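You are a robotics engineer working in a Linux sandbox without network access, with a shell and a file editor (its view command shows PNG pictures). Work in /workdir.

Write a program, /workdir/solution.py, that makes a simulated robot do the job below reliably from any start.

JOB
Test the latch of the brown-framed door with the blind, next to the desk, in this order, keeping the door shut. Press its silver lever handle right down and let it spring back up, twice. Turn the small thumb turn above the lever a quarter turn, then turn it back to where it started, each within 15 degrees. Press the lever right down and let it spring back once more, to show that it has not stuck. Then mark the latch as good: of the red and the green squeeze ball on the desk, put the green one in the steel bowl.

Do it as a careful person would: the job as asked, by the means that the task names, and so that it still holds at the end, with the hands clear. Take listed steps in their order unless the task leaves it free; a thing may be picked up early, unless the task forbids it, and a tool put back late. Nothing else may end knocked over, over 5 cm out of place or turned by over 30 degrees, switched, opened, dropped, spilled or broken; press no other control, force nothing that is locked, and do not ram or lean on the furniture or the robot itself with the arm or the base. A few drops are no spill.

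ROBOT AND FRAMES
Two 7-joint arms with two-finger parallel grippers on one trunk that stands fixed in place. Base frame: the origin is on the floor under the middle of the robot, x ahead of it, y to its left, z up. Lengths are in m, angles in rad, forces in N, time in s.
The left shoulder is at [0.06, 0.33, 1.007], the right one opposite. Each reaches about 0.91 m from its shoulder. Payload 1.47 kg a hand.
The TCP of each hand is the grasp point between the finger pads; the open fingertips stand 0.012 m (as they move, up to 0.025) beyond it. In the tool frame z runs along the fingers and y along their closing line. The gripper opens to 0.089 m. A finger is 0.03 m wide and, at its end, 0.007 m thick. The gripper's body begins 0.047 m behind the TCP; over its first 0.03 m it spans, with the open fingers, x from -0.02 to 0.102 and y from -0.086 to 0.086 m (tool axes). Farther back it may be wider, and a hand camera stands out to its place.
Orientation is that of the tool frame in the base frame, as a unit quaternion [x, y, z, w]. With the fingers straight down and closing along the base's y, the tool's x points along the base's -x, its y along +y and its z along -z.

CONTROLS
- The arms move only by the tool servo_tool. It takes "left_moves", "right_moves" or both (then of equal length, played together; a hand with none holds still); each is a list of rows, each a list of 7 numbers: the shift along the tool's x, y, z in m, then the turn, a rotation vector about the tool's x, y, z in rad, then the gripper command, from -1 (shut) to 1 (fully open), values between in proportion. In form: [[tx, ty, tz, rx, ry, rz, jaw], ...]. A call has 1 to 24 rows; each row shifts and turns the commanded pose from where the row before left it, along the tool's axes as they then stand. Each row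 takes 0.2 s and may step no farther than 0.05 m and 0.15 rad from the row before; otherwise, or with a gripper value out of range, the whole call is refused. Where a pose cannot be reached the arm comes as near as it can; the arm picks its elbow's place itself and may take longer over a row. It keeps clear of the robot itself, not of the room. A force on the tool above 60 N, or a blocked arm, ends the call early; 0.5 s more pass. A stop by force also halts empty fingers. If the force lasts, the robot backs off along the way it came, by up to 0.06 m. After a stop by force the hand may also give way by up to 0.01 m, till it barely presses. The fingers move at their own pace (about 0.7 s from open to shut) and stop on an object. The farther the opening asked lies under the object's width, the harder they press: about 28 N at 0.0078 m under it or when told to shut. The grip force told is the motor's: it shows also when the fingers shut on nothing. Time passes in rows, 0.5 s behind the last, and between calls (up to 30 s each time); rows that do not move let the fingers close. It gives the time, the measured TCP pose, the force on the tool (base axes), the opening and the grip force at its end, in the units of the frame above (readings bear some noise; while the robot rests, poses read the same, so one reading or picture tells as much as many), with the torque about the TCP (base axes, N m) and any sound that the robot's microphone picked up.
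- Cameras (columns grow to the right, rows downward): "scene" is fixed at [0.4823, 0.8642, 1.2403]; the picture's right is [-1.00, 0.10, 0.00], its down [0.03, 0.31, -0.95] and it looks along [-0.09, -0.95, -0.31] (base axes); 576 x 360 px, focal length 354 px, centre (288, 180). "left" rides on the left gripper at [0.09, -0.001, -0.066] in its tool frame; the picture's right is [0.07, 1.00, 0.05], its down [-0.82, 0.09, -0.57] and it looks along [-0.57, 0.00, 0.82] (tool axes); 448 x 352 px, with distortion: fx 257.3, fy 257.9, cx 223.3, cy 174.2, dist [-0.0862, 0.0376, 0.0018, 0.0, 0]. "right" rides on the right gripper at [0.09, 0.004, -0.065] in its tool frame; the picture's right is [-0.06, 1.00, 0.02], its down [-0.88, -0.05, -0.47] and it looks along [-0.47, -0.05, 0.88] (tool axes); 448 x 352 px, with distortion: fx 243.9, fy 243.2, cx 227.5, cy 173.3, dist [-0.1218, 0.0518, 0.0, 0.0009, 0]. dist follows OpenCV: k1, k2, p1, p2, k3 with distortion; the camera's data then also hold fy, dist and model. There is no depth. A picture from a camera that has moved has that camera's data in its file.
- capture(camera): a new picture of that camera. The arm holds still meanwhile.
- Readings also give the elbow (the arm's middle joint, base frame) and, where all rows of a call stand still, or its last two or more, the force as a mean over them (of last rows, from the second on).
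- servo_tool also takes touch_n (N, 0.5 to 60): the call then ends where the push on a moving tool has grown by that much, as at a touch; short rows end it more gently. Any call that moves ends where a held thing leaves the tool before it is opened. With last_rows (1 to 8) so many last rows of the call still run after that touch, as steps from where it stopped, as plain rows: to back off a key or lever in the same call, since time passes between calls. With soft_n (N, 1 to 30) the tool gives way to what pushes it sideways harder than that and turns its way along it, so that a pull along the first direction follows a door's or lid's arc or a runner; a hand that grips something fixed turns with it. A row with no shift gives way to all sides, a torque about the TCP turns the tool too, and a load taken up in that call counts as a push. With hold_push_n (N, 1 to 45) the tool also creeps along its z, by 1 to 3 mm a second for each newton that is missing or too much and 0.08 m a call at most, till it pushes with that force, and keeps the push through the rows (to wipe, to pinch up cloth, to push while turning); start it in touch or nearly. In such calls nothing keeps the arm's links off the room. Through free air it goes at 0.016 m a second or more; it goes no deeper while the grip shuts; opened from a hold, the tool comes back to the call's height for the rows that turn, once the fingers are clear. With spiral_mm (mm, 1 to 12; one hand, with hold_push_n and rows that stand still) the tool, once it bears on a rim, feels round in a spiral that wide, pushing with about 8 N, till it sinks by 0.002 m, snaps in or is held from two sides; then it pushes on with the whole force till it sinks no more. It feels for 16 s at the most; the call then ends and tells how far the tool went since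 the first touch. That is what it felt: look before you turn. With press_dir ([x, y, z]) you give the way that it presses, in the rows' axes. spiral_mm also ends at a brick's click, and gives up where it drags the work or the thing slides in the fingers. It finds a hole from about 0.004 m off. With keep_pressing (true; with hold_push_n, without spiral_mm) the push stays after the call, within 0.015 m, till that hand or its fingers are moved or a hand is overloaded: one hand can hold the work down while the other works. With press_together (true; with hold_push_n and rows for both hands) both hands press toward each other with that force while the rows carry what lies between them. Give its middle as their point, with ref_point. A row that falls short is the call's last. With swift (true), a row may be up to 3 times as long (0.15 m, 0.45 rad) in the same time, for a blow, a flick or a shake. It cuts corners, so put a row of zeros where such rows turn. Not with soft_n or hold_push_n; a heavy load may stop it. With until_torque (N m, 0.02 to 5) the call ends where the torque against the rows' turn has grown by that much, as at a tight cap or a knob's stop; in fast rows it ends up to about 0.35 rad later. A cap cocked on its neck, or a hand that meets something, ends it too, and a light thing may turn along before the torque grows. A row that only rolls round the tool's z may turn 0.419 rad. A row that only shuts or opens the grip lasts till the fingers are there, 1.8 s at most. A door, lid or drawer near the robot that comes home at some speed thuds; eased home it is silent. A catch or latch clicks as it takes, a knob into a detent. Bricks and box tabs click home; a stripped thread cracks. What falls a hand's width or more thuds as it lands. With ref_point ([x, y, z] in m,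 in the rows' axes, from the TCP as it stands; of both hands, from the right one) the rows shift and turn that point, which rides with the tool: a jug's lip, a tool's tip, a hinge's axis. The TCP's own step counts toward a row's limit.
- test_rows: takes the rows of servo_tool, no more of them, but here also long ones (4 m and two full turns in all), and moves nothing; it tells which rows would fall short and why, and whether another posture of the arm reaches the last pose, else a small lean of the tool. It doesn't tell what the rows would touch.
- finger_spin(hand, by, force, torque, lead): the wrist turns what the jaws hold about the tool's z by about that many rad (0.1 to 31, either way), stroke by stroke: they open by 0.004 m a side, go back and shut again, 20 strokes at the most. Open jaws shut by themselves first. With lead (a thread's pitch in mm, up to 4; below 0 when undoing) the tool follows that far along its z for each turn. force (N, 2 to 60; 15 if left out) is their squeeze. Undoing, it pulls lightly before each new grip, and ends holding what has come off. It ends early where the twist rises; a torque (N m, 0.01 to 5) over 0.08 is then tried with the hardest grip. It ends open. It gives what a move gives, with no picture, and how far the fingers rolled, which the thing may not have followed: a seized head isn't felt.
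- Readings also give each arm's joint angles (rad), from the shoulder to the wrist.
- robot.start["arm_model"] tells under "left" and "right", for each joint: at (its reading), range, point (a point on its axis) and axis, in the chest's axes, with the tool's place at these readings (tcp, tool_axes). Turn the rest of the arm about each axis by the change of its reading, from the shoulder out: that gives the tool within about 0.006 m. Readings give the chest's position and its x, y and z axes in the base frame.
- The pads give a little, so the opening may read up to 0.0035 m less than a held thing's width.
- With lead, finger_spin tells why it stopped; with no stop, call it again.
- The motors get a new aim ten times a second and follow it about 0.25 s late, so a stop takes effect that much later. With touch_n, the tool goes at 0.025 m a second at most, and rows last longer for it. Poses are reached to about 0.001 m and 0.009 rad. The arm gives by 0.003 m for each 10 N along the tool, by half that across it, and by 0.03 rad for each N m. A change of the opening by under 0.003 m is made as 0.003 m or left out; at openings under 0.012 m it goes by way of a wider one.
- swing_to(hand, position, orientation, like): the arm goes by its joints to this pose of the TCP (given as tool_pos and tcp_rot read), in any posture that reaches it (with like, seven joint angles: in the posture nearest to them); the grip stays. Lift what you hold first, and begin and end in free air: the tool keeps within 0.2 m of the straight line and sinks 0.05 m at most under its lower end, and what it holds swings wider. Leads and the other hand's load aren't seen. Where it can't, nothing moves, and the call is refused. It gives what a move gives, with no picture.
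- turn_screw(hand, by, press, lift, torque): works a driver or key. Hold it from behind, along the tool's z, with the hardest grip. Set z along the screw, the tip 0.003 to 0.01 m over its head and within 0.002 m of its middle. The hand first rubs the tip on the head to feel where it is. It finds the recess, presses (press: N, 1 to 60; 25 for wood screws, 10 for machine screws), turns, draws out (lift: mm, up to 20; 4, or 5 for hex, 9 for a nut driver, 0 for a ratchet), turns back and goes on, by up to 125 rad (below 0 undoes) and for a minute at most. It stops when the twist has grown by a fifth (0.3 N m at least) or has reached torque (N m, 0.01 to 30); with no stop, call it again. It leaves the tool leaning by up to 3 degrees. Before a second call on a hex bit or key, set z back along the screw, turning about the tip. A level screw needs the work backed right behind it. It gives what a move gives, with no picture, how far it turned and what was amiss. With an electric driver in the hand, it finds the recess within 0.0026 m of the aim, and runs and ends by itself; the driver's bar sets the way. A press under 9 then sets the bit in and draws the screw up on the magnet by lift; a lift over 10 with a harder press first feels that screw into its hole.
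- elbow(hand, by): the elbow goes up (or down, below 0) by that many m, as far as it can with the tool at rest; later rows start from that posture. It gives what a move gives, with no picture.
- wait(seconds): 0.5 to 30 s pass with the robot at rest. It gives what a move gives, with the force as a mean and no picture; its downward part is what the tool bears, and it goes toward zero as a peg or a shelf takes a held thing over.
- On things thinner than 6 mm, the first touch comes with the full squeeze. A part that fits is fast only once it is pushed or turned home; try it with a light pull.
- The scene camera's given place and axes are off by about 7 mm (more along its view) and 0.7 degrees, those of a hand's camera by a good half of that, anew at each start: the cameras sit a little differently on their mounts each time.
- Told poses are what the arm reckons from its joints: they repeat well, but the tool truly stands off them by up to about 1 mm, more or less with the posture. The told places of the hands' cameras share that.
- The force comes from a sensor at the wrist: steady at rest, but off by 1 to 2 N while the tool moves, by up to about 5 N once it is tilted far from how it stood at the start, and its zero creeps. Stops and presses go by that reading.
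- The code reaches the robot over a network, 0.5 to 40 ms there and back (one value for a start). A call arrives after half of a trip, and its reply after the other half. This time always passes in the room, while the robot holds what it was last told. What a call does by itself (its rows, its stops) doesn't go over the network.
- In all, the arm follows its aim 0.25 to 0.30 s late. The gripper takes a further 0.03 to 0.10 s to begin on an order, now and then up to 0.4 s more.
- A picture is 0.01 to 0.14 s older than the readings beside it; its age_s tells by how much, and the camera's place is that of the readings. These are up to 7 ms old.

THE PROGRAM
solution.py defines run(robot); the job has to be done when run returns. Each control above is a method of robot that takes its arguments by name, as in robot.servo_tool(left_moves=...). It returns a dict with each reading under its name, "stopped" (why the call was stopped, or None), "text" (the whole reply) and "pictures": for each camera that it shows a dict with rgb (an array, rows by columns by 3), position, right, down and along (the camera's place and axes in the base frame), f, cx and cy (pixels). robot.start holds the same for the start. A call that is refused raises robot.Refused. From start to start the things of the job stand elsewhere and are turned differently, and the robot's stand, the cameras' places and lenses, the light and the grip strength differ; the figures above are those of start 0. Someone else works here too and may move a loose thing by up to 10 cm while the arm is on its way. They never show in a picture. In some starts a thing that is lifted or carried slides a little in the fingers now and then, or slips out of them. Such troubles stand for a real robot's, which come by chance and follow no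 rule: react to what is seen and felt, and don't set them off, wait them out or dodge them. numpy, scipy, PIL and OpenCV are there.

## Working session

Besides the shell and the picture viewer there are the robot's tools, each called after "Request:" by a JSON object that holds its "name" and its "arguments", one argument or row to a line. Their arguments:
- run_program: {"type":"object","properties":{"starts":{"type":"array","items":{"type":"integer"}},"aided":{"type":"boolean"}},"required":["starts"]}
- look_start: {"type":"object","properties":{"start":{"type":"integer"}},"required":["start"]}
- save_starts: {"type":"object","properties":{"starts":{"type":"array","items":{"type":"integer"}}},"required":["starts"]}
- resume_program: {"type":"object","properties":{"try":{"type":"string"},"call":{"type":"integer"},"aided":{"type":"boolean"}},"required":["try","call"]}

Start 0 reads:
t: 0.0
left_tool_pos: [0.3188, -0.0279, 1.191]
left_tcp_rot: [0.001, 1.0, 0.0, 0.001]
left_contact_force: [0.0, 0.0, 0.0]
left_wrist_torque: [0.0, 0.0, 0.0]
left_opening: 0.0888
left_grip_force: 0.1
left_joint angles: [0.845, -0.037, 0.098, 1.431, 0.003, 1.745, -2.201]
left_elbow: [0.084, 0.2959, 1.3021]
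right_tool_pos: [0.2863, -0.3637, 1.2434]
right_tcp_rot: [0.001, 1.0, -0.001, 0.001]
right_contact_force: [0.0, 0.0, 0.0]
right_wrist_torque: [0.0, 0.0, 0.0]
right_opening: 0.0888
right_grip_force: 0.1
right_joint angles: [1.464, -0.965, -0.471, 1.681, -0.525, 2.299, -2.327]
right_elbow: [0.0609, -0.546, 1.212]
chest position: [-0.0001, 0.0, 1.007]
chest axes: [[1.0, 0.0, 0.0], [0.0, 1.0, 0.0], [0.0, 0.0, 1.0]]
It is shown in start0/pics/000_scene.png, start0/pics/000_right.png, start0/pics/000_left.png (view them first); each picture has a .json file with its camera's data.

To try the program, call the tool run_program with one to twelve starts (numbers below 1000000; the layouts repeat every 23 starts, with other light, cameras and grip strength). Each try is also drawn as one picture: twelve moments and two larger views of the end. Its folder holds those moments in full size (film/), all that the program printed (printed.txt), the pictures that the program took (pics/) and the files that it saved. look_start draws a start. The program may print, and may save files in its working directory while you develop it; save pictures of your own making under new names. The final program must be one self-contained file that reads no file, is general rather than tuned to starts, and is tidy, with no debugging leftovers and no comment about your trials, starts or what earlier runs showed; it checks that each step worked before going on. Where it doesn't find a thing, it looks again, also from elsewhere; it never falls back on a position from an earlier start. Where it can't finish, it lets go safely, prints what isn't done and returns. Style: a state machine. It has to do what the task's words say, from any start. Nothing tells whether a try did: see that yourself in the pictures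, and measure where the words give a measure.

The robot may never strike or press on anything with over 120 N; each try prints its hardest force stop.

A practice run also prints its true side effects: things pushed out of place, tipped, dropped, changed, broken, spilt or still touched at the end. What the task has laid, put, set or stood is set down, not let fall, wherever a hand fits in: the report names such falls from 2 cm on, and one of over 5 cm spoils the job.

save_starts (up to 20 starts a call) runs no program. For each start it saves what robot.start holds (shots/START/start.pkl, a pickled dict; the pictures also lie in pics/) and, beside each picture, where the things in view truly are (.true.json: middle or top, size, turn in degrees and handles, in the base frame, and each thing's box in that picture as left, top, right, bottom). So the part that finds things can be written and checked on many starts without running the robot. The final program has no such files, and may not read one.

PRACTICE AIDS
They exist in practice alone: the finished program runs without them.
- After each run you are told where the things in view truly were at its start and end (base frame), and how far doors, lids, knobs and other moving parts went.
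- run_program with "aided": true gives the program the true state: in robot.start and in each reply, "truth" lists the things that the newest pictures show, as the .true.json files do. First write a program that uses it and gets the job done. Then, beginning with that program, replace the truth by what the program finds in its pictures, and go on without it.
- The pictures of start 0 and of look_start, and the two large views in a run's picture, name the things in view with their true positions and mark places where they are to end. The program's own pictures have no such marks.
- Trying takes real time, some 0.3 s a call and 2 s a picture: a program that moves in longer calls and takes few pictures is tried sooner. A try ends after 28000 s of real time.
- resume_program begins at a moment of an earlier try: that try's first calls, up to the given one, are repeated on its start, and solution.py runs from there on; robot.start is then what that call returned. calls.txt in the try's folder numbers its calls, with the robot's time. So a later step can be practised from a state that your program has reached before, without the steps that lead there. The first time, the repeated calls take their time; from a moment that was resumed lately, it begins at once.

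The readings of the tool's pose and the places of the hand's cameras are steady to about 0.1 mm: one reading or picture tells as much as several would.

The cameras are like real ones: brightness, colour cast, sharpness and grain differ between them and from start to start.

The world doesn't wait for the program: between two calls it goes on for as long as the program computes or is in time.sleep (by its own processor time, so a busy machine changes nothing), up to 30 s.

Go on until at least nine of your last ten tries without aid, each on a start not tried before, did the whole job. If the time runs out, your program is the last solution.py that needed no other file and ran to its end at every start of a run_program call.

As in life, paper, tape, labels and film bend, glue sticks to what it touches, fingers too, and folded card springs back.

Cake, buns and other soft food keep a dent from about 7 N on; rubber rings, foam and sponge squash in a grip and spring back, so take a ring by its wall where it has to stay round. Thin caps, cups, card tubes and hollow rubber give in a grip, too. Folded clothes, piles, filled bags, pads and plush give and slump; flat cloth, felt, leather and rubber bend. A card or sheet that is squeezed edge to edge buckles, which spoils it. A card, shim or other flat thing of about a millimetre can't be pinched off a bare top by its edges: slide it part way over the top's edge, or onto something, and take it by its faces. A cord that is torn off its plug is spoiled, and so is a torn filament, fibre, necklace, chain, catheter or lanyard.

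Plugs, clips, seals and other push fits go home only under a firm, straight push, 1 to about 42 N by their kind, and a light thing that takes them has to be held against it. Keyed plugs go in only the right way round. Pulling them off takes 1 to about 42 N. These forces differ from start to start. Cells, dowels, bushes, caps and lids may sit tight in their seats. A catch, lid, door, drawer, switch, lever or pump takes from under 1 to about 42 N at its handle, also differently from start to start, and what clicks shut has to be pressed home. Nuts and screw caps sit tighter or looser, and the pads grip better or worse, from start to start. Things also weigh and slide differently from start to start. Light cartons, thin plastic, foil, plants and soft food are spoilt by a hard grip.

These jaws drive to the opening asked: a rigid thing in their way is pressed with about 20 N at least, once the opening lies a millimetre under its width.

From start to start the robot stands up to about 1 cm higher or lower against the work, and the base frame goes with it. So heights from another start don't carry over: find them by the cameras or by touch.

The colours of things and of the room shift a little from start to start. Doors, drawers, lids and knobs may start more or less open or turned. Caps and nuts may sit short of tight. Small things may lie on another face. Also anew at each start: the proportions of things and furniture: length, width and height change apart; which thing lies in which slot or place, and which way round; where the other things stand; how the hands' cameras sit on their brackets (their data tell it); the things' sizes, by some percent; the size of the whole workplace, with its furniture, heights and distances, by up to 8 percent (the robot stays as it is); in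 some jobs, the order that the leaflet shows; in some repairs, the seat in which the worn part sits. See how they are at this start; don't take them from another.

```bash
cd /workdir && ls -laR . | head -50 && cat start0/pics/*.json; nproc; python3 -c "import cv2, scipy, numpy; print(cv2.__version__, scipy.__version__, numpy.__version__)"
```

```text
.:
total 16
drwxr-xr-x  4 agent agent 4096 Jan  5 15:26 .
drwxr-xr-x 22 root  root  4096 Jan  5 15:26 ..
drwxr-xr-x  2 agent agent 4096 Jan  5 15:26 pics
drwxr-xr-x  3 agent agent 4096 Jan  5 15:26 start0

./pics:
total 8
drwxr-xr-x 2 agent agent 4096 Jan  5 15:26 .
drwxr-xr-x 4 agent agent 4096 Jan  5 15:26 ..

./start0:
total 12
drwxr-xr-x 3 agent agent 4096 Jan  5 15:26 .
drwxr-xr-x 4 agent agent 4096 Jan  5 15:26 ..
drwxr-xr-x 2 agent agent 4096 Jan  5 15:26 pics

./start0/pics:
total 796
drwxr-xr-x 2 agent agent   4096 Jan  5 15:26 .
drwxr-xr-x 3 agent agent   4096 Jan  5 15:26 ..
-rw-r--r-- 1 agent agent    274 Jan  1  1970 000_left.json
-rw-r--r-- 1 agent agent 244576 Jan  1  1970 000_left.png
-rw-r--r-- 1 agent agent    274 Jan  1  1970 000_right.json
-rw-r--r-- 1 agent agent 211656 Jan  1  1970 000_right.png
-rw-r--r-- 1 agent agent    196 Jan  1  1970 000_scene.json
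-rw-r--r-- 1 agent agent 333784 Jan  1  1970 000_scene.png
{"position": [0.2288, -0.0285, 1.2567], "right": [-0.0714, 0.9963, -0.0475], "down": [0.814, 0.0857, 0.5744], "along": [0.5764, 0.0024, -0.8172], "f": 257.3, "cx": 223.3, "cy": 174.2, "fy": 257.9, "dist": [-0.0862, 0.0376, 0.0018, 0.0, 0], "model": "radial", "age_s": 0.043}{"position": [0.1963, -0.3594, 1.307], "right": [0.0656, 0.9976, -0.0229], "down": [0.8809, -0.0471, 0.471], "along": [0.4688, -0.0511, -0.8818], "f": 243.9, "cx": 227.5, "cy": 173.3, "fy": 243.2, "dist": [-0.1218, 0.0518, 0.0, 0.0009, 0], "model": "radial", "age_s": 0.052}{"position": [0.4823, 0.8642, 1.2403], "right": [-0.9953, 0.0972, 0.0], "down": [0.03, 0.3069, -0.9513], "along": [-0.0925, -0.9468, -0.3084], "f": 354.0, "cx": 288.0, "cy": 180.0, "age_s": 0.038}2
4.12.0 1.16.1 2.3.5
```

View /workdir/start0/pics/000_scene.png

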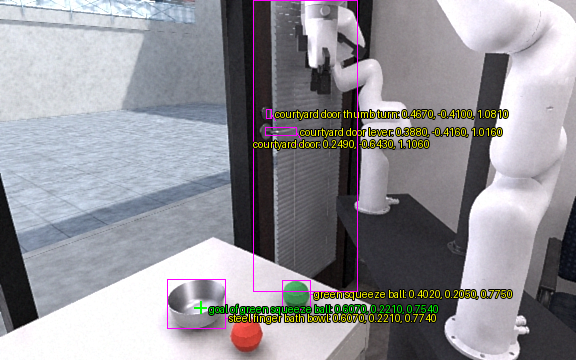

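View /workdir/start0/pics/000_right.png

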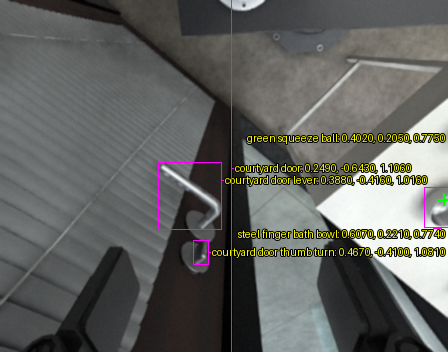

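View /workdir/start0/pics/000_left.png

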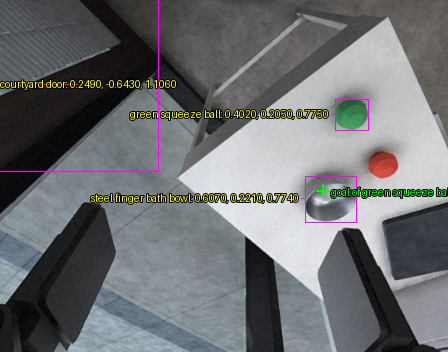

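Request:
{"name": "save_starts", "arguments": {
  "starts": [0,1,2,3,4,5,6,7,8,9,10,11,12,13,14,15,16,17,18,19]
}}

```text
shots/0: start.pkl, pics/000_scene.true.json, pics/000_right.true.json, pics/000_left.true.json
shots/1: start.pkl, pics/000_scene.true.json, pics/000_right.true.json, pics/000_left.true.json
shots/2: start.pkl, pics/000_scene.true.json, pics/000_right.true.json, pics/000_left.true.json
shots/3: start.pkl, pics/000_scene.true.json, pics/000_right.true.json, pics/000_left.true.json
shots/4: start.pkl, pics/000_scene.true.json, pics/000_right.true.json, pics/000_left.true.json
shots/5: start.pkl, pics/000_scene.true.json, pics/000_right.true.json, pics/000_left.true.json
shots/6: start.pkl, pics/000_scene.true.json, pics/000_right.true.json, pics/000_left.true.json
shots/7: start.pkl, pics/000_scene.true.json, pics/000_right.true.json, pics/000_left.true.json
shots/8: start.pkl, pics/000_scene.true.json, pics/000_right.true.json, pics/000_left.true.json
shots/9: start.pkl, pics/000_scene.true.json, pics/000_right.true.json, pics/000_left.true.json
shots/10: start.pkl, pics/000_scene.true.json, pics/000_right.true.json, pics/000_left.true.json
shots/11: start.pkl, pics/000_scene.true.json, pics/000_right.true.json, pics/000_left.true.json
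shots/12: start.pkl, pics/000_scene.true.json, pics/000_right.true.json, pics/000_left.true.json
shots/13: start.pkl, pics/000_scene.true.json, pics/000_right.true.json, pics/000_left.true.json
shots/14: start.pkl, pics/000_scene.true.json, pics/000_right.true.json, pics/000_left.true.json
shots/15: start.pkl, pics/000_scene.true.json, pics/000_right.true.json, pics/000_left.true.json
shots/16: start.pkl, pics/000_scene.true.json, pics/000_right.true.json, pics/000_left.true.json
shots/17: start.pkl, pics/000_scene.true.json, pics/000_right.true.json, pics/000_left.true.json
shots/18: start.pkl, pics/000_scene.true.json, pics/000_right.true.json, pics/000_left.true.json
shots/19: start.pkl, pics/000_scene.true.json, pics/000_right.true.json, pics/000_left.true.json
```

```bash
cd /workdir && ls -R shots | head -30; ls pics | head; cat shots/0/pics/*.true.json
```

```text
shots:
0
1
10
11
12
13
14
15
16
17
18
19
2
3
4
5
6
7
8
9

shots/0:
pics
start.pkl

shots/0/pics:
000_left.json
000_left.png
000_left.true.json
{"time_s": 0.0, "things": [{"name": "courtyard door lever", "centre": [0.388, -0.416, 1.016], "handles": [[0.364, -0.43, 1.016]], "moves": "turns", "axis": [0.72, -0.69, 0.0], "pivot": [0.428, -0.406, 1.016], "now": -0.0, "shut_open": [0.0, 40.0]}, {"name": "courtyard door thumb turn", "centre": [0.467, -0.41, 1.081], "handles": [[0.429, -0.408, 1.081]], "moves": "turns", "axis": [0.72, -0.69, 0.0], "pivot": [0.428, -0.406, 1.081], "now": -0.0, "shut_open": [0.0, 90.0]}, {"name": "green squeeze ball", "centre": [0.402, 0.205, 0.775], "corners": [[0.422, 0.183, 0.775], [0.424, 0.224, 0.775], [0.383, 0.226, 0.775], [0.381, 0.185, 0.775]], "top_z": 0.804, "box": [335, 99, 368, 130]}, {"name": "steel finger bath bowl", "centre": [0.607, 0.221, 0.774], "size": [0.115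, 0.112, 0.053], "yaw": 76.0, "tilt": 0, "foot_top_z": [0.747, 0.8], "box": [305, 176, 356, 222]}, {"name": "courtyard door", "centre": [0.249, -0.643, 1.106], "handles": [[0.365, -0.431, 1.016]], "moves": "turns", "axis": [0.0, 0.0, 1.0], "pivot": [0.005, -0.884, 0.003], "now": 0.0, "shut_open": [0.0, 80.0], "box": [-4, -5, 158, 171]}]}{"time_s": 0.0, "things": [{"name": "courtyard door lever", "centre": [0.388, -0.416, 1.016], "handles": [[0.364, -0.43, 1.016]], "moves": "turns", "axis": [0.72, -0.69, 0.0], "pivot": [0.428, -0.406, 1.016], "now": -0.0, "shut_open": [0.0, 40.0], "box": [158, 162, 221, 229]}, {"name": "courtyard door thumb turn", "centre": [0.467, -0.41, 1.081], "handles": [[0.429, -0.408, 1.081]], "moves": "turns", "axis": [0.72, -0.69, 0.0], "pivot": [0.428, -0.406, 1.081], "now": -0.0, "shut_open": [0.0, 90.0], "box": [193, 240, 208, 264]}, {"name": "green squeeze ball", "centre": [0.402, 0.205, 0.775], "corners": [[0.422, 0.183, 0.775], [0.424, 0.224, 0.775], [0.383, 0.226, 0.775], [0.381, 0.185, 0.775]], "top_z": 0.804, "box": [453, 128, 458, 145]}, {"name": "steel finger bath bowl", "centre": [0.607, 0.221, 0.774], "size": [0.115, 0.112, 0.053], "yaw": 76.0, "tilt": 0, "foot_top_z": [0.747, 0.8], "box": [424, 187, 458, 227]}, {"name": "courtyard door", "centre": [0.249, -0.643, 1.106], "handles": [[0.365, -0.431, 1.016]], "moves": "turns", "axis": [0.0, 0.0, 1.0], "pivot": [0.005, -0.884, 0.003], "now": 0.0, "shut_open": [0.0, 80.0], "box": [-5, -10, 231, 356]}]}{"time_s": 0.0, "things": [{"name": "courtyard door lever", "centre": [0.388, -0.416, 1.016], "handles": [[0.364, -0.43, 1.016]], "moves": "turns", "axis": [0.72, -0.69, 0.0], "pivot": [0.428, -0.406, 1.016], "now": -0.0, "shut_open": [0.0, 40.0], "box": [265, 127, 296, 135]}, {"name": "courtyard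 door thumb turn", "centre": [0.467, -0.41, 1.081], "handles": [[0.429, -0.408, 1.081]], "moves": "turns", "axis": [0.72, -0.69, 0.0], "pivot": [0.428, -0.406, 1.081], "now": -0.0, "shut_open": [0.0, 90.0], "box": [266, 109, 271, 118]}, {"name": "green squeeze ball", "centre": [0.402, 0.205, 0.775], "corners": [[0.422, 0.183, 0.775], [0.424, 0.224, 0.775], [0.383, 0.226, 0.775], [0.381, 0.185, 0.775]], "top_z": 0.804, "box": [282, 280, 310, 309]}, {"name": "steel finger bath bowl", "centre": [0.607, 0.221, 0.774], "size": [0.115, 0.112, 0.053], "yaw": 76.0, "tilt": 0, "foot_top_z": [0.747, 0.8], "box": [167, 279, 225, 328]}, {"name": "courtyard door", "centre": [0.249, -0.643, 1.106], "handles": [[0.365, -0.431, 1.016]], "moves": "turns", "axis": [0.0, 0.0, 1.0], "pivot": [0.005, -0.884, 0.003], "now": 0.0, "shut_open": [0.0, 80.0], "box": [253, 0, 357, 291]}]}
```

```bash
cd /workdir && mkdir -p dev && cat > dev/summ.py <<'E'
import json,pickle,glob,numpy as np,sys
from PIL import Image
S=sorted(int(p.split('/')[1]) for p in glob.glob('shots/*'))
for s in S:
    T={}
    for c in ['scene','left','right']:
        for t in json.load(open(f'shots/{s}/pics/000_{c}.true.json'))['things']: T[t['name']]=t
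    st=pickle.load(open(f'shots/{s}/start.pkl','rb'))
    L=T['courtyard door lever'];U=T['courtyard door thumb turn'];B=T['steel finger bath bowl'];G=T['green squeeze ball']
    print(s,'piv',L['pivot'],'h',L['handles'][0],'ax',round(np.degrees(np.arctan2(L['axis'][1],L['axis'][0]))),L['now'],L['shut_open'],'| tt',U['pivot'],U['now'],U['shut_open'],'door',T['courtyard door']['now'])
    print('     ball',G['centre'],G['top_z'],'bowl',B['centre'],B['size'],B['foot_top_z'],'L',st['left_tool_pos'],'R',st['right_tool_pos'], set(T)-{'courtyard door lever','courtyard door thumb turn','steel finger bath bowl','green squeeze ball','courtyard door'})
E
python3 dev/summ.py; python3 - <<'E'
import pickle
st=pickle.load(open('/workdir/shots/0/start.pkl','rb'))
for k,v in st.items():
    if k!='pictures': print(k,':',v)
for k,v in st['pictures'].items(): print(k,{a:(b if a!='rgb' else b.shape) for a,b in v.items()})
E
```

```text
0 piv [0.428, -0.406, 1.016] h [0.364, -0.43, 1.016] ax -44 -0.0 [0.0, 40.0] | tt [0.428, -0.406, 1.081] -0.0 [0.0, 90.0] door 0.0
     ball [0.402, 0.205, 0.775] 0.804 bowl [0.607, 0.221, 0.774] [0.115, 0.112, 0.053] [0.747, 0.8] L [0.3188, -0.0279, 1.191] R [0.2863, -0.3637, 1.2434] set()
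1 piv [0.413, -0.38, 0.928] h [0.35, -0.404, 0.928] ax -43 -0.0 [0.0, 40.0] | tt [0.413, -0.38, 0.988] -0.0 [0.0, 90.0] door 0.0
     ball [0.387, 0.227, 0.708] 0.737 bowl [0.644, 0.087, 0.702] [0.119, 0.116, 0.043] [0.681, 0.724] L [0.3875, -0.0575, 1.0977] R [0.0656, -0.6241, 1.1607] {'door blind wand'}
stopped : None
text : t: 0.0
left_tool_pos: [0.3188, -0.0279, 1.191]
left_tcp_rot: [0.001, 1.0, 0.0, 0.001]
left_contact_force: [0.0, 0.0, 0.0]
left_wrist_torque: [0.0, 0.0, 0.0]
left_opening: 0.0888
left_grip_force: 0.1
left_joint angles: [0.845, -0.037, 0.098, 1.431, 0.003, 1.745, -2.201]
left_elbow: [0.084, 0.2959, 1.3021]
right_tool_pos: [0.2863, -0.3637, 1.2434]
right_tcp_rot: [0.001, 1.0, -0.001, 0.001]
right_contact_force: [0.0, 0.0, 0.0]
right_wrist_torque: [0.0, 0.0, 0.0]
right_opening: 0.0888
right_grip_force: 0.1
right_joint angles: [1.464, -0.965, -0.471, 1.681, -0.525, 2.299, -2.327]
right_elbow: [0.0609, -0.546, 1.212]
chest position: [-0.0001, 0.0, 1.007]
chest axes: [[1.0, 0.0, 0.0], [0.0, 1.0, 0.0], [0.0, 0.0, 1.0]]
t : 0.0
left_tool_pos : [0.3188, -0.0279, 1.191]
left_tcp_rot : [0.001, 1.0, 0.0, 0.001]
left_contact_force : [0.0, 0.0, 0.0]
left_wrist_torque : [0.0, 0.0, 0.0]
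left_opening : 0.0888
left_grip_force : 0.1
left_joint angles : [0.845, -0.037, 0.098, 1.431, 0.003, 1.745, -2.201]
left_elbow : [0.084, 0.2959, 1.3021]
right_tool_pos : [0.2863, -0.3637, 1.2434]
right_tcp_rot : [0.001, 1.0, -0.001, 0.001]
right_contact_force : [0.0, 0.0, 0.0]
right_wrist_torque : [0.0, 0.0, 0.0]
right_opening : 0.0888
right_grip_force : 0.1
right_joint angles : [1.464, -0.965, -0.471, 1.681, -0.525, 2.299, -2.327]
right_elbow : [0.0609, -0.546, 1.212]
chest position : [-0.0001, 0.0, 1.007]
chest axes : [[1.0, 0.0, 0.0], [0.0, 1.0, 0.0], [0.0, 0.0, 1.0]]
arm_model : {'left': {'at': [0.84422, -0.03648, 0.09756, 1.43169, 0.00279, 1.74568, -2.20103], 'range': [[-3.05433, 3.05433], [-2.02458, 2.05949], [-3.05433, 3.05433], [-0.05236, 3.15905], [-3.05433, 3.05433], [-1.65806, 3.10669], [-3.05433, 3.05433]], 'point': [[0.06, 0.33, 0.0], [0.06, 0.33, 0.0], [0.0529, 0.338, 0.2928], [0.0838, 0.2956, 0.2947], [0.2739, 0.0335, 0.4308], [0.2739, 0.0335, 0.4308], [0.3186, -0.028, 0.3338]], 'axis': [[0.0, 0.0, -1.0], [0.7475, 0.6643, 0.0], [0.0242, -0.0272, -0.9993], [0.8086, 0.5884, 0.0035], [-0.5789, 0.7965, -0.1745], [0.8089, 0.588, 0.0008], [-0.001, 0.0, 1.0]], 'slides': [False, False, False, False, False, False, False], 'tcp': [0.3188, -0.028, 0.184], 'tool_axes': [[-1.0, 0.0016, -0.001], [0.0016, 1.0, 0.0], [0.001, 0.0, -1.0]]}, 'right': {'at': [1.46503, -0.96552, -0.47124, 1.6811, -0.52604, 2.2993, -2.32617], 'range': [[-3.05433, 3.05433], [-2.02458, 2.05949], [-3.05433, 3.05433], [-0.05236, 3.15905], [-3.05433, 3.05433], [-1.65806, 3.10669], [-3.05433, 3.05433]], 'point': [[0.06, -0.33, 0.0], [0.06, -0.33, 0.0], [0.0346, -0.5696, 0.1667], [0.0611, -0.5457, 0.2052], [0.2339, -0.4187, 0.4832], [0.2339, -0.4187, 0.4832], [0.2861, -0.3635, 0.3862]], 'axis': [[0.0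, 0.0, 1.0], [-0.9944, 0.1056, 0.0], [-0.0868, -0.8178, 0.5689], [-0.8587, 0.3509, 0.3734], [0.5115, 0.5434, 0.6657], [-0.7272, 0.6864, -0.0015], [0.001, -0.0012, -1.0]], 'slides': [False, False, False, False, False, False, False], 'tcp': [0.2863, -0.3637, 0.2364], 'tool_axes': [[-1.0, 0.0011, -0.001], [0.0011, 1.0, -0.0012], [0.001, -0.0012, -1.0]]}}
scene {'position': array([0.4823, 0.8642, 1.2403]), 'right': array([-0.9953,  0.0972,  0.    ]), 'down': array([ 0.03  ,  0.3069, -0.9513]), 'along': array([-0.0925, -0.9468, -0.3084]), 'f': 354.0, 'cx': 288.0, 'cy': 180.0, 'age_s': 0.038, 'rgb': (360, 576, 3)}
right {'position': array([ 0.1963, -0.3594,  1.307 ]), 'right': array([ 0.0656,  0.9976, -0.0229]), 'down': array([ 0.8809, -0.0471,  0.471 ]), 'along': array([ 0.4688, -0.0511, -0.8818]), 'f': 243.9, 'cx': 227.5, 'cy': 173.3, 'fy': 243.2, 'dist': array([-0.1218,  0.0518,  0.    ,  0.0009,  0.    ]), 'model': 'radial', 'age_s': 0.052, 'rgb': (352, 448, 3)}
left {'position': array([ 0.2288, -0.0285,  1.2567]), 'right': array([-0.0714,  0.9963, -0.0475]), 'down': array([0.814 , 0.0857, 0.5744]), 'along': array([ 0.5764,  0.0024, -0.8172]), 'f': 257.3, 'cx': 223.3, 'cy': 174.2, 'fy': 257.9, 'dist': array([-0.0862,  0.0376,  0.0018,  0.    ,  0.    ]), 'model': 'radial', 'age_s': 0.043, 'rgb': (352, 448, 3)}Traceback (most recent call last):
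  File "/workdir/dev/summ.py", line 10, in <module>
    print(s,'piv',L['pivot'],'h',L['handles'][0],'ax',round(np.degrees(np.arctan2(L['axis'][1],L['axis'][0]))),L['now'],L['shut_open'],'| tt',U['pivot'],U['now'],U['shut_open'],'door',T['courtyard door']['now'])
                                                                                                                                                                                        ~^^^^^^^^^^^^^^^^^^
KeyError: 'courtyard door'
```

```bash
cd /workdir && cat > dev/mont.py <<'E'
import sys,numpy as np,cv2
def mont(files,out,cols=4,scale=1,crop=None,labels=None):
    ims=[]
    for i,f in enumerate(files):
        im=cv2.imread(f) if isinstance(f,str) else f
        if crop: im=im[crop[1]:crop[3],crop[0]:crop[2]]
        im=cv2.resize(im,None,fx=scale,fy=scale,interpolation=cv2.INTER_CUBIC if scale>1 else cv2.INTER_AREA)
        lab=labels[i] if labels else (f[-30:] if isinstance(f,str) else str(i))
        cv2.putText(im,lab,(3,12),0,0.4,(0,255,255),1)
        ims.append(im)
    h=max(i.shape[0] for i in ims);w=max(i.shape[1] for i in ims)
    rows=(len(ims)+cols-1)//cols
    M=np.zeros((rows*h,cols*w,3),np.uint8)
    for i,im in enumerate(ims): M[i//cols*h:i//cols*h+im.shape[0],i%cols*w:i%cols*w+im.shape[1]]=im
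    cv2.imwrite(out,M)
if __name__=='__main__':
    mont(sys.argv[4:],sys.argv[1],int(sys.argv[2]),float(sys.argv[3]))
E
for c in scene left right; do python3 dev/mont.py dev/m_$c.png 4 1 $(for s in $(seq 0 11); do echo shots/$s/pics/000_$c.png; done); done
```

```text
(no output)
```

```bash
cd /workdir && sed -i "s/,'door',T\['courtyard door'\]\['now'\]//" dev/summ.py && python3 dev/summ.py; grep -oh '{"name": "door blind wand[^}]*}' shots/*/pics/*.true.json
```

```text
0 piv [0.428, -0.406, 1.016] h [0.364, -0.43, 1.016] ax -44 -0.0 [0.0, 40.0] | tt [0.428, -0.406, 1.081] -0.0 [0.0, 90.0]
     ball [0.402, 0.205, 0.775] 0.804 bowl [0.607, 0.221, 0.774] [0.115, 0.112, 0.053] [0.747, 0.8] L [0.3188, -0.0279, 1.191] R [0.2863, -0.3637, 1.2434] set()
1 piv [0.413, -0.38, 0.928] h [0.35, -0.404, 0.928] ax -43 -0.0 [0.0, 40.0] | tt [0.413, -0.38, 0.988] -0.0 [0.0, 90.0]
     ball [0.387, 0.227, 0.708] 0.737 bowl [0.644, 0.087, 0.702] [0.119, 0.116, 0.043] [0.681, 0.724] L [0.3875, -0.0575, 1.0977] R [0.0656, -0.6241, 1.1607] {'door blind wand'}
2 piv [0.422, -0.586, 1.117] h [0.35, -0.609, 1.117] ax -47 -0.0 [0.0, 40.0] | tt [0.422, -0.586, 1.189] -0.0 [0.0, 90.0]
     ball [0.431, 0.098, 0.851] 0.882 bowl [0.808, -0.06, 0.846] [0.126, 0.123, 0.053] [0.819, 0.872] L [0.3209, -0.0052, 1.2988] R [0.2199, -0.2341, 1.3337] set()
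3 piv [0.426, -0.308, 0.939] h [0.364, -0.337, 0.939] ax -38 -0.0 [0.0, 40.0] | tt [0.426, -0.308, 1.0] -0.0 [0.0, 90.0]
     ball [0.345, 0.305, 0.716] 0.745 bowl [0.448, 0.251, 0.711] [0.113, 0.111, 0.046] [0.688, 0.734] L [0.3195, -0.0264, 1.1859] R [0.2977, -0.3545, 1.1418] set()
4 piv [0.311, -0.439, 1.147] h [0.236, -0.455, 1.147] ax -52 -0.0 [0.0, 40.0] | tt [0.311, -0.439, 1.221] -0.0 [0.0, 90.0]
     ball [0.381, 0.251, 0.872] 0.905 bowl [0.687, 0.014, 0.869] [0.124, 0.12, 0.057] [0.84, 0.897] L [0.3266, 0.3299, 1.2296] R [0.193, -0.2553, 1.3307] {'red squeeze ball'}
5 piv [0.339, -0.416, 1.165] h [0.266, -0.437, 1.165] ax -48 -0.0 [0.0, 40.0] | tt [0.339, -0.416, 1.239] -0.0 [0.0, 90.0]
     ball [0.359, 0.271, 0.889] 0.921 bowl [0.56, 0.014, 0.886] [0.136, 0.133, 0.057] [0.857, 0.914] L [0.3264, 0.3293, 1.2293] R [0.2168, -0.2361, 1.3486] {'red squeeze ball'}
6 piv [0.357, -0.443, 1.127] h [0.286, -0.467, 1.127] ax -45 -0.0 [0.0, 40.0] | tt [0.357, -0.443, 1.198] -0.0 [0.0, 90.0]
     ball [0.348, 0.232, 0.858] 0.889 bowl [0.532, 0.208, 0.854] [0.128, 0.125, 0.054] [0.827, 0.881] L [0.4341, 0.3306, 1.2293] R [0.2655, -0.2879, 1.3085] {'red squeeze ball'}
7 piv [0.609, -0.68, 1.102] h [0.542, -0.711, 1.102] ax -38 -0.0 [0.0, 40.0] | tt [0.609, -0.68, 1.172] -0.0 [0.0, 90.0]
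     ball [0.523, -0.012, 0.841] 0.872 bowl [0.734, -0.065, 0.835] [0.126, 0.123, 0.05] [0.81, 0.86] L [0.3266, 0.3301, 1.3135] R [0.153, -0.6086, 1.3134] set()
8 piv [0.513, -0.665, 1.124] h [0.443, -0.69, 1.124] ax -44 -0.0 [0.0, 40.0] | tt [0.513, -0.665, 1.196] -0.0 [0.0, 90.0]
     ball [0.487, 0.011, 0.856] 0.887 bowl [0.699, -0.107, 0.853] [0.124, 0.121, 0.057] [0.825, 0.882] L [0.3271, 0.3295, 1.3061] R [0.1522, -0.6088, 1.3061] set()
9 piv [0.485, -0.461, 1.179] h [0.413, -0.49, 1.179] ax -42 -0.0 [0.0, 40.0] | tt [0.485, -0.461, 1.255] -0.0 [0.0, 90.0]
     ball [0.435, 0.238, 0.896] 0.929 bowl [0.678, 0.008, 0.894] [0.143, 0.139, 0.059] [0.864, 0.924] L [0.327, 0.3298, 1.2291] R [0.2162, -0.2367, 1.3655] {'red squeeze ball'}
10 piv [0.521, -0.24, 0.966] h [0.457, -0.268, 0.966] ax -40 -0.0 [0.0, 40.0] | tt [0.521, -0.24, 1.028] -0.0 [0.0, 90.0]
     ball [0.454, 0.388, 0.737] 0.766 bowl [0.667, 0.42, 0.73] [0.118, 0.115, 0.044] [0.708, 0.752] L [0.3187, 0.0359, 1.1374] R [0.3386, -0.1968, 1.1747] set()
11 piv [0.451, -0.533, 1.026] h [0.388, -0.558, 1.026] ax -42 -0.0 [0.0, 40.0] | tt [0.451, -0.533, 1.091] -0.0 [0.0, 90.0]
     ball [0.41, 0.071, 0.782] 0.81 bowl [0.605, -0.026, 0.777] [0.121, 0.118, 0.047] [0.754, 0.801] L [0.3872, -0.0575, 1.2008] R [0.2587, -0.2933, 1.2692] set()
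12 piv [0.42, -0.471, 1.193] h [0.347, -0.497, 1.193] ax -44 -0.0 [0.0, 40.0] | tt [0.42, -0.471, 1.269] -0.0 [0.0, 90.0]
     ball [0.398, 0.23, 0.909] 0.941 bowl [0.665, 0.182, 0.906] [0.14, 0.136, 0.059] [0.876, 0.935] L [0.3271, 0.3299, 1.2302] R [0.1826, -0.2632, 1.3783] {'red squeeze ball'}
13 piv [0.356, -0.473, 1.196] h [0.282, -0.496, 1.196] ax -46 -0.0 [0.0, 40.0] | tt [0.356, -0.473, 1.272] -0.0 [0.0, 90.0]
     ball [0.359, 0.227, 0.909] 0.942 bowl [0.466, 0.107, 0.909] [0.14, 0.136, 0.063] [0.877, 0.94] L [0.327, 0.3298, 1.2292] R [0.2147, -0.2382, 1.3813] {'red squeeze ball'}
14 piv [0.812, -0.163, 1.144] h [0.773, -0.229, 1.144] ax -5 -0.0 [0.0, 40.0] | tt [0.812, -0.163, 1.216] -0.0 [0.0, 90.0]
     ball [0.361, 0.353, 0.872] 0.904 bowl [0.73, 0.41, 0.867] [0.136, 0.133, 0.053] [0.841, 0.893] L [0.305, 0.0985, 1.3261] R [0.2506, -0.5534, 1.3261] set()
15 piv [0.811, -0.167, 1.166] h [0.774, -0.234, 1.166] ax -3 -0.0 [0.0, 40.0] | tt [0.811, -0.167, 1.241] -0.0 [0.0, 90.0]
     ball [0.337, 0.337, 0.886] 0.918 bowl [0.544, 0.504, 0.882] [0.139, 0.136, 0.055] [0.854, 0.909] L [0.3274, 0.3291, 1.2292] R [0.2518, -0.5522, 1.351] {'red squeeze ball'}
16 piv [0.323, -0.395, 1.014] h [0.259, -0.414, 1.014] ax -47 -0.0 [0.0, 40.0] | tt [0.323, -0.395, 1.078] -0.0 [0.0, 90.0]
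     ball [0.336, 0.212, 0.771] 0.799 bowl [0.5, 0.17, 0.768] [0.121, 0.118, 0.052] [0.743, 0.794] L [0.3203, -0.0111, 1.1887] R [0.2518, -0.2999, 1.2755] set()
17 piv [0.799, -0.206, 1.114] h [0.761, -0.271, 1.114] ax -4 -0.0 [0.0, 40.0] | tt [0.799, -0.206, 1.185] -0.0 [0.0, 90.0]
     ball [0.347, 0.298, 0.849] 0.881 bowl [0.707, 0.335, 0.844] [0.139, 0.135, 0.051] [0.818, 0.869] L [0.3159, 0.0559, 1.2942] R [0.3106, -0.2378, 1.295] set()
18 piv [0.343, -0.466, 1.184] h [0.269, -0.487, 1.184] ax -48 -0.0 [0.0, 40.0] | tt [0.343, -0.466, 1.26] -0.0 [0.0, 90.0]
     ball [0.368, 0.234, 0.9] 0.932 bowl [0.51, 0.176, 0.897] [0.139, 0.136, 0.059] [0.867, 0.927] L [0.3267, 0.3299, 1.2292] R [0.22, -0.2326, 1.37] {'red squeeze ball'}
19 piv [0.67, -0.196, 1.029] h [0.607, -0.226, 1.029] ax -38 -0.0 [0.0, 40.0] | tt [0.67, -0.196, 1.095] -0.0 [0.0, 90.0]
     ball [0.586, 0.432, 0.782] 0.812 bowl [0.809, 0.305, 0.78] [0.114, 0.112, 0.053] [0.753, 0.806] L [0.3841, 0.0754, 1.2047] R [0.2452, -0.5579, 1.2827] {'door blind wand'}
{"name": "door blind wand", "centre": [0.077, -0.715, 1.536], "handles": [[0.077, -0.715, 1.212]], "moves": "turns", "axis": [0.0, 0.0, 1.0], "pivot": [0.077, -0.715, 1.905], "now": 0.0, "shut_open": [0.0, 180.0]}
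{"name": "door blind wand", "centre": [0.077, -0.715, 1.536], "handles": [[0.077, -0.715, 1.212]], "moves": "turns", "axis": [0.0, 0.0, 1.0], "pivot": [0.077, -0.715, 1.905], "now": 0.0, "shut_open": [0.0, 180.0]}
{"name": "door blind wand", "centre": [0.077, -0.715, 1.536], "handles": [[0.077, -0.715, 1.212]], "moves": "turns", "axis": [0.0, 0.0, 1.0], "pivot": [0.077, -0.715, 1.905], "now": 0.0, "shut_open": [0.0, 180.0], "box": [368, 47, 371, 65]}
{"name": "door blind wand", "centre": [0.354, -0.575, 1.705], "handles": [[0.354, -0.575, 1.344]], "moves": "turns", "axis": [0.0, 0.0, 1.0], "pivot": [0.354, -0.575, 2.116], "now": 0.0, "shut_open": [0.0, 180.0]}
{"name": "door blind wand", "centre": [0.354, -0.575, 1.705], "handles": [[0.354, -0.575, 1.344]], "moves": "turns", "axis": [0.0, 0.0, 1.0], "pivot": [0.354, -0.575, 2.116], "now": 0.0, "shut_open": [0.0, 180.0]}
{"name": "door blind wand", "centre": [0.354, -0.575, 1.705], "handles": [[0.354, -0.575, 1.344]], "moves": "turns", "axis": [0.0, 0.0, 1.0], "pivot": [0.354, -0.575, 2.116], "now": 0.0, "shut_open": [0.0, 180.0], "box": [318, 0, 322, 40]}
```

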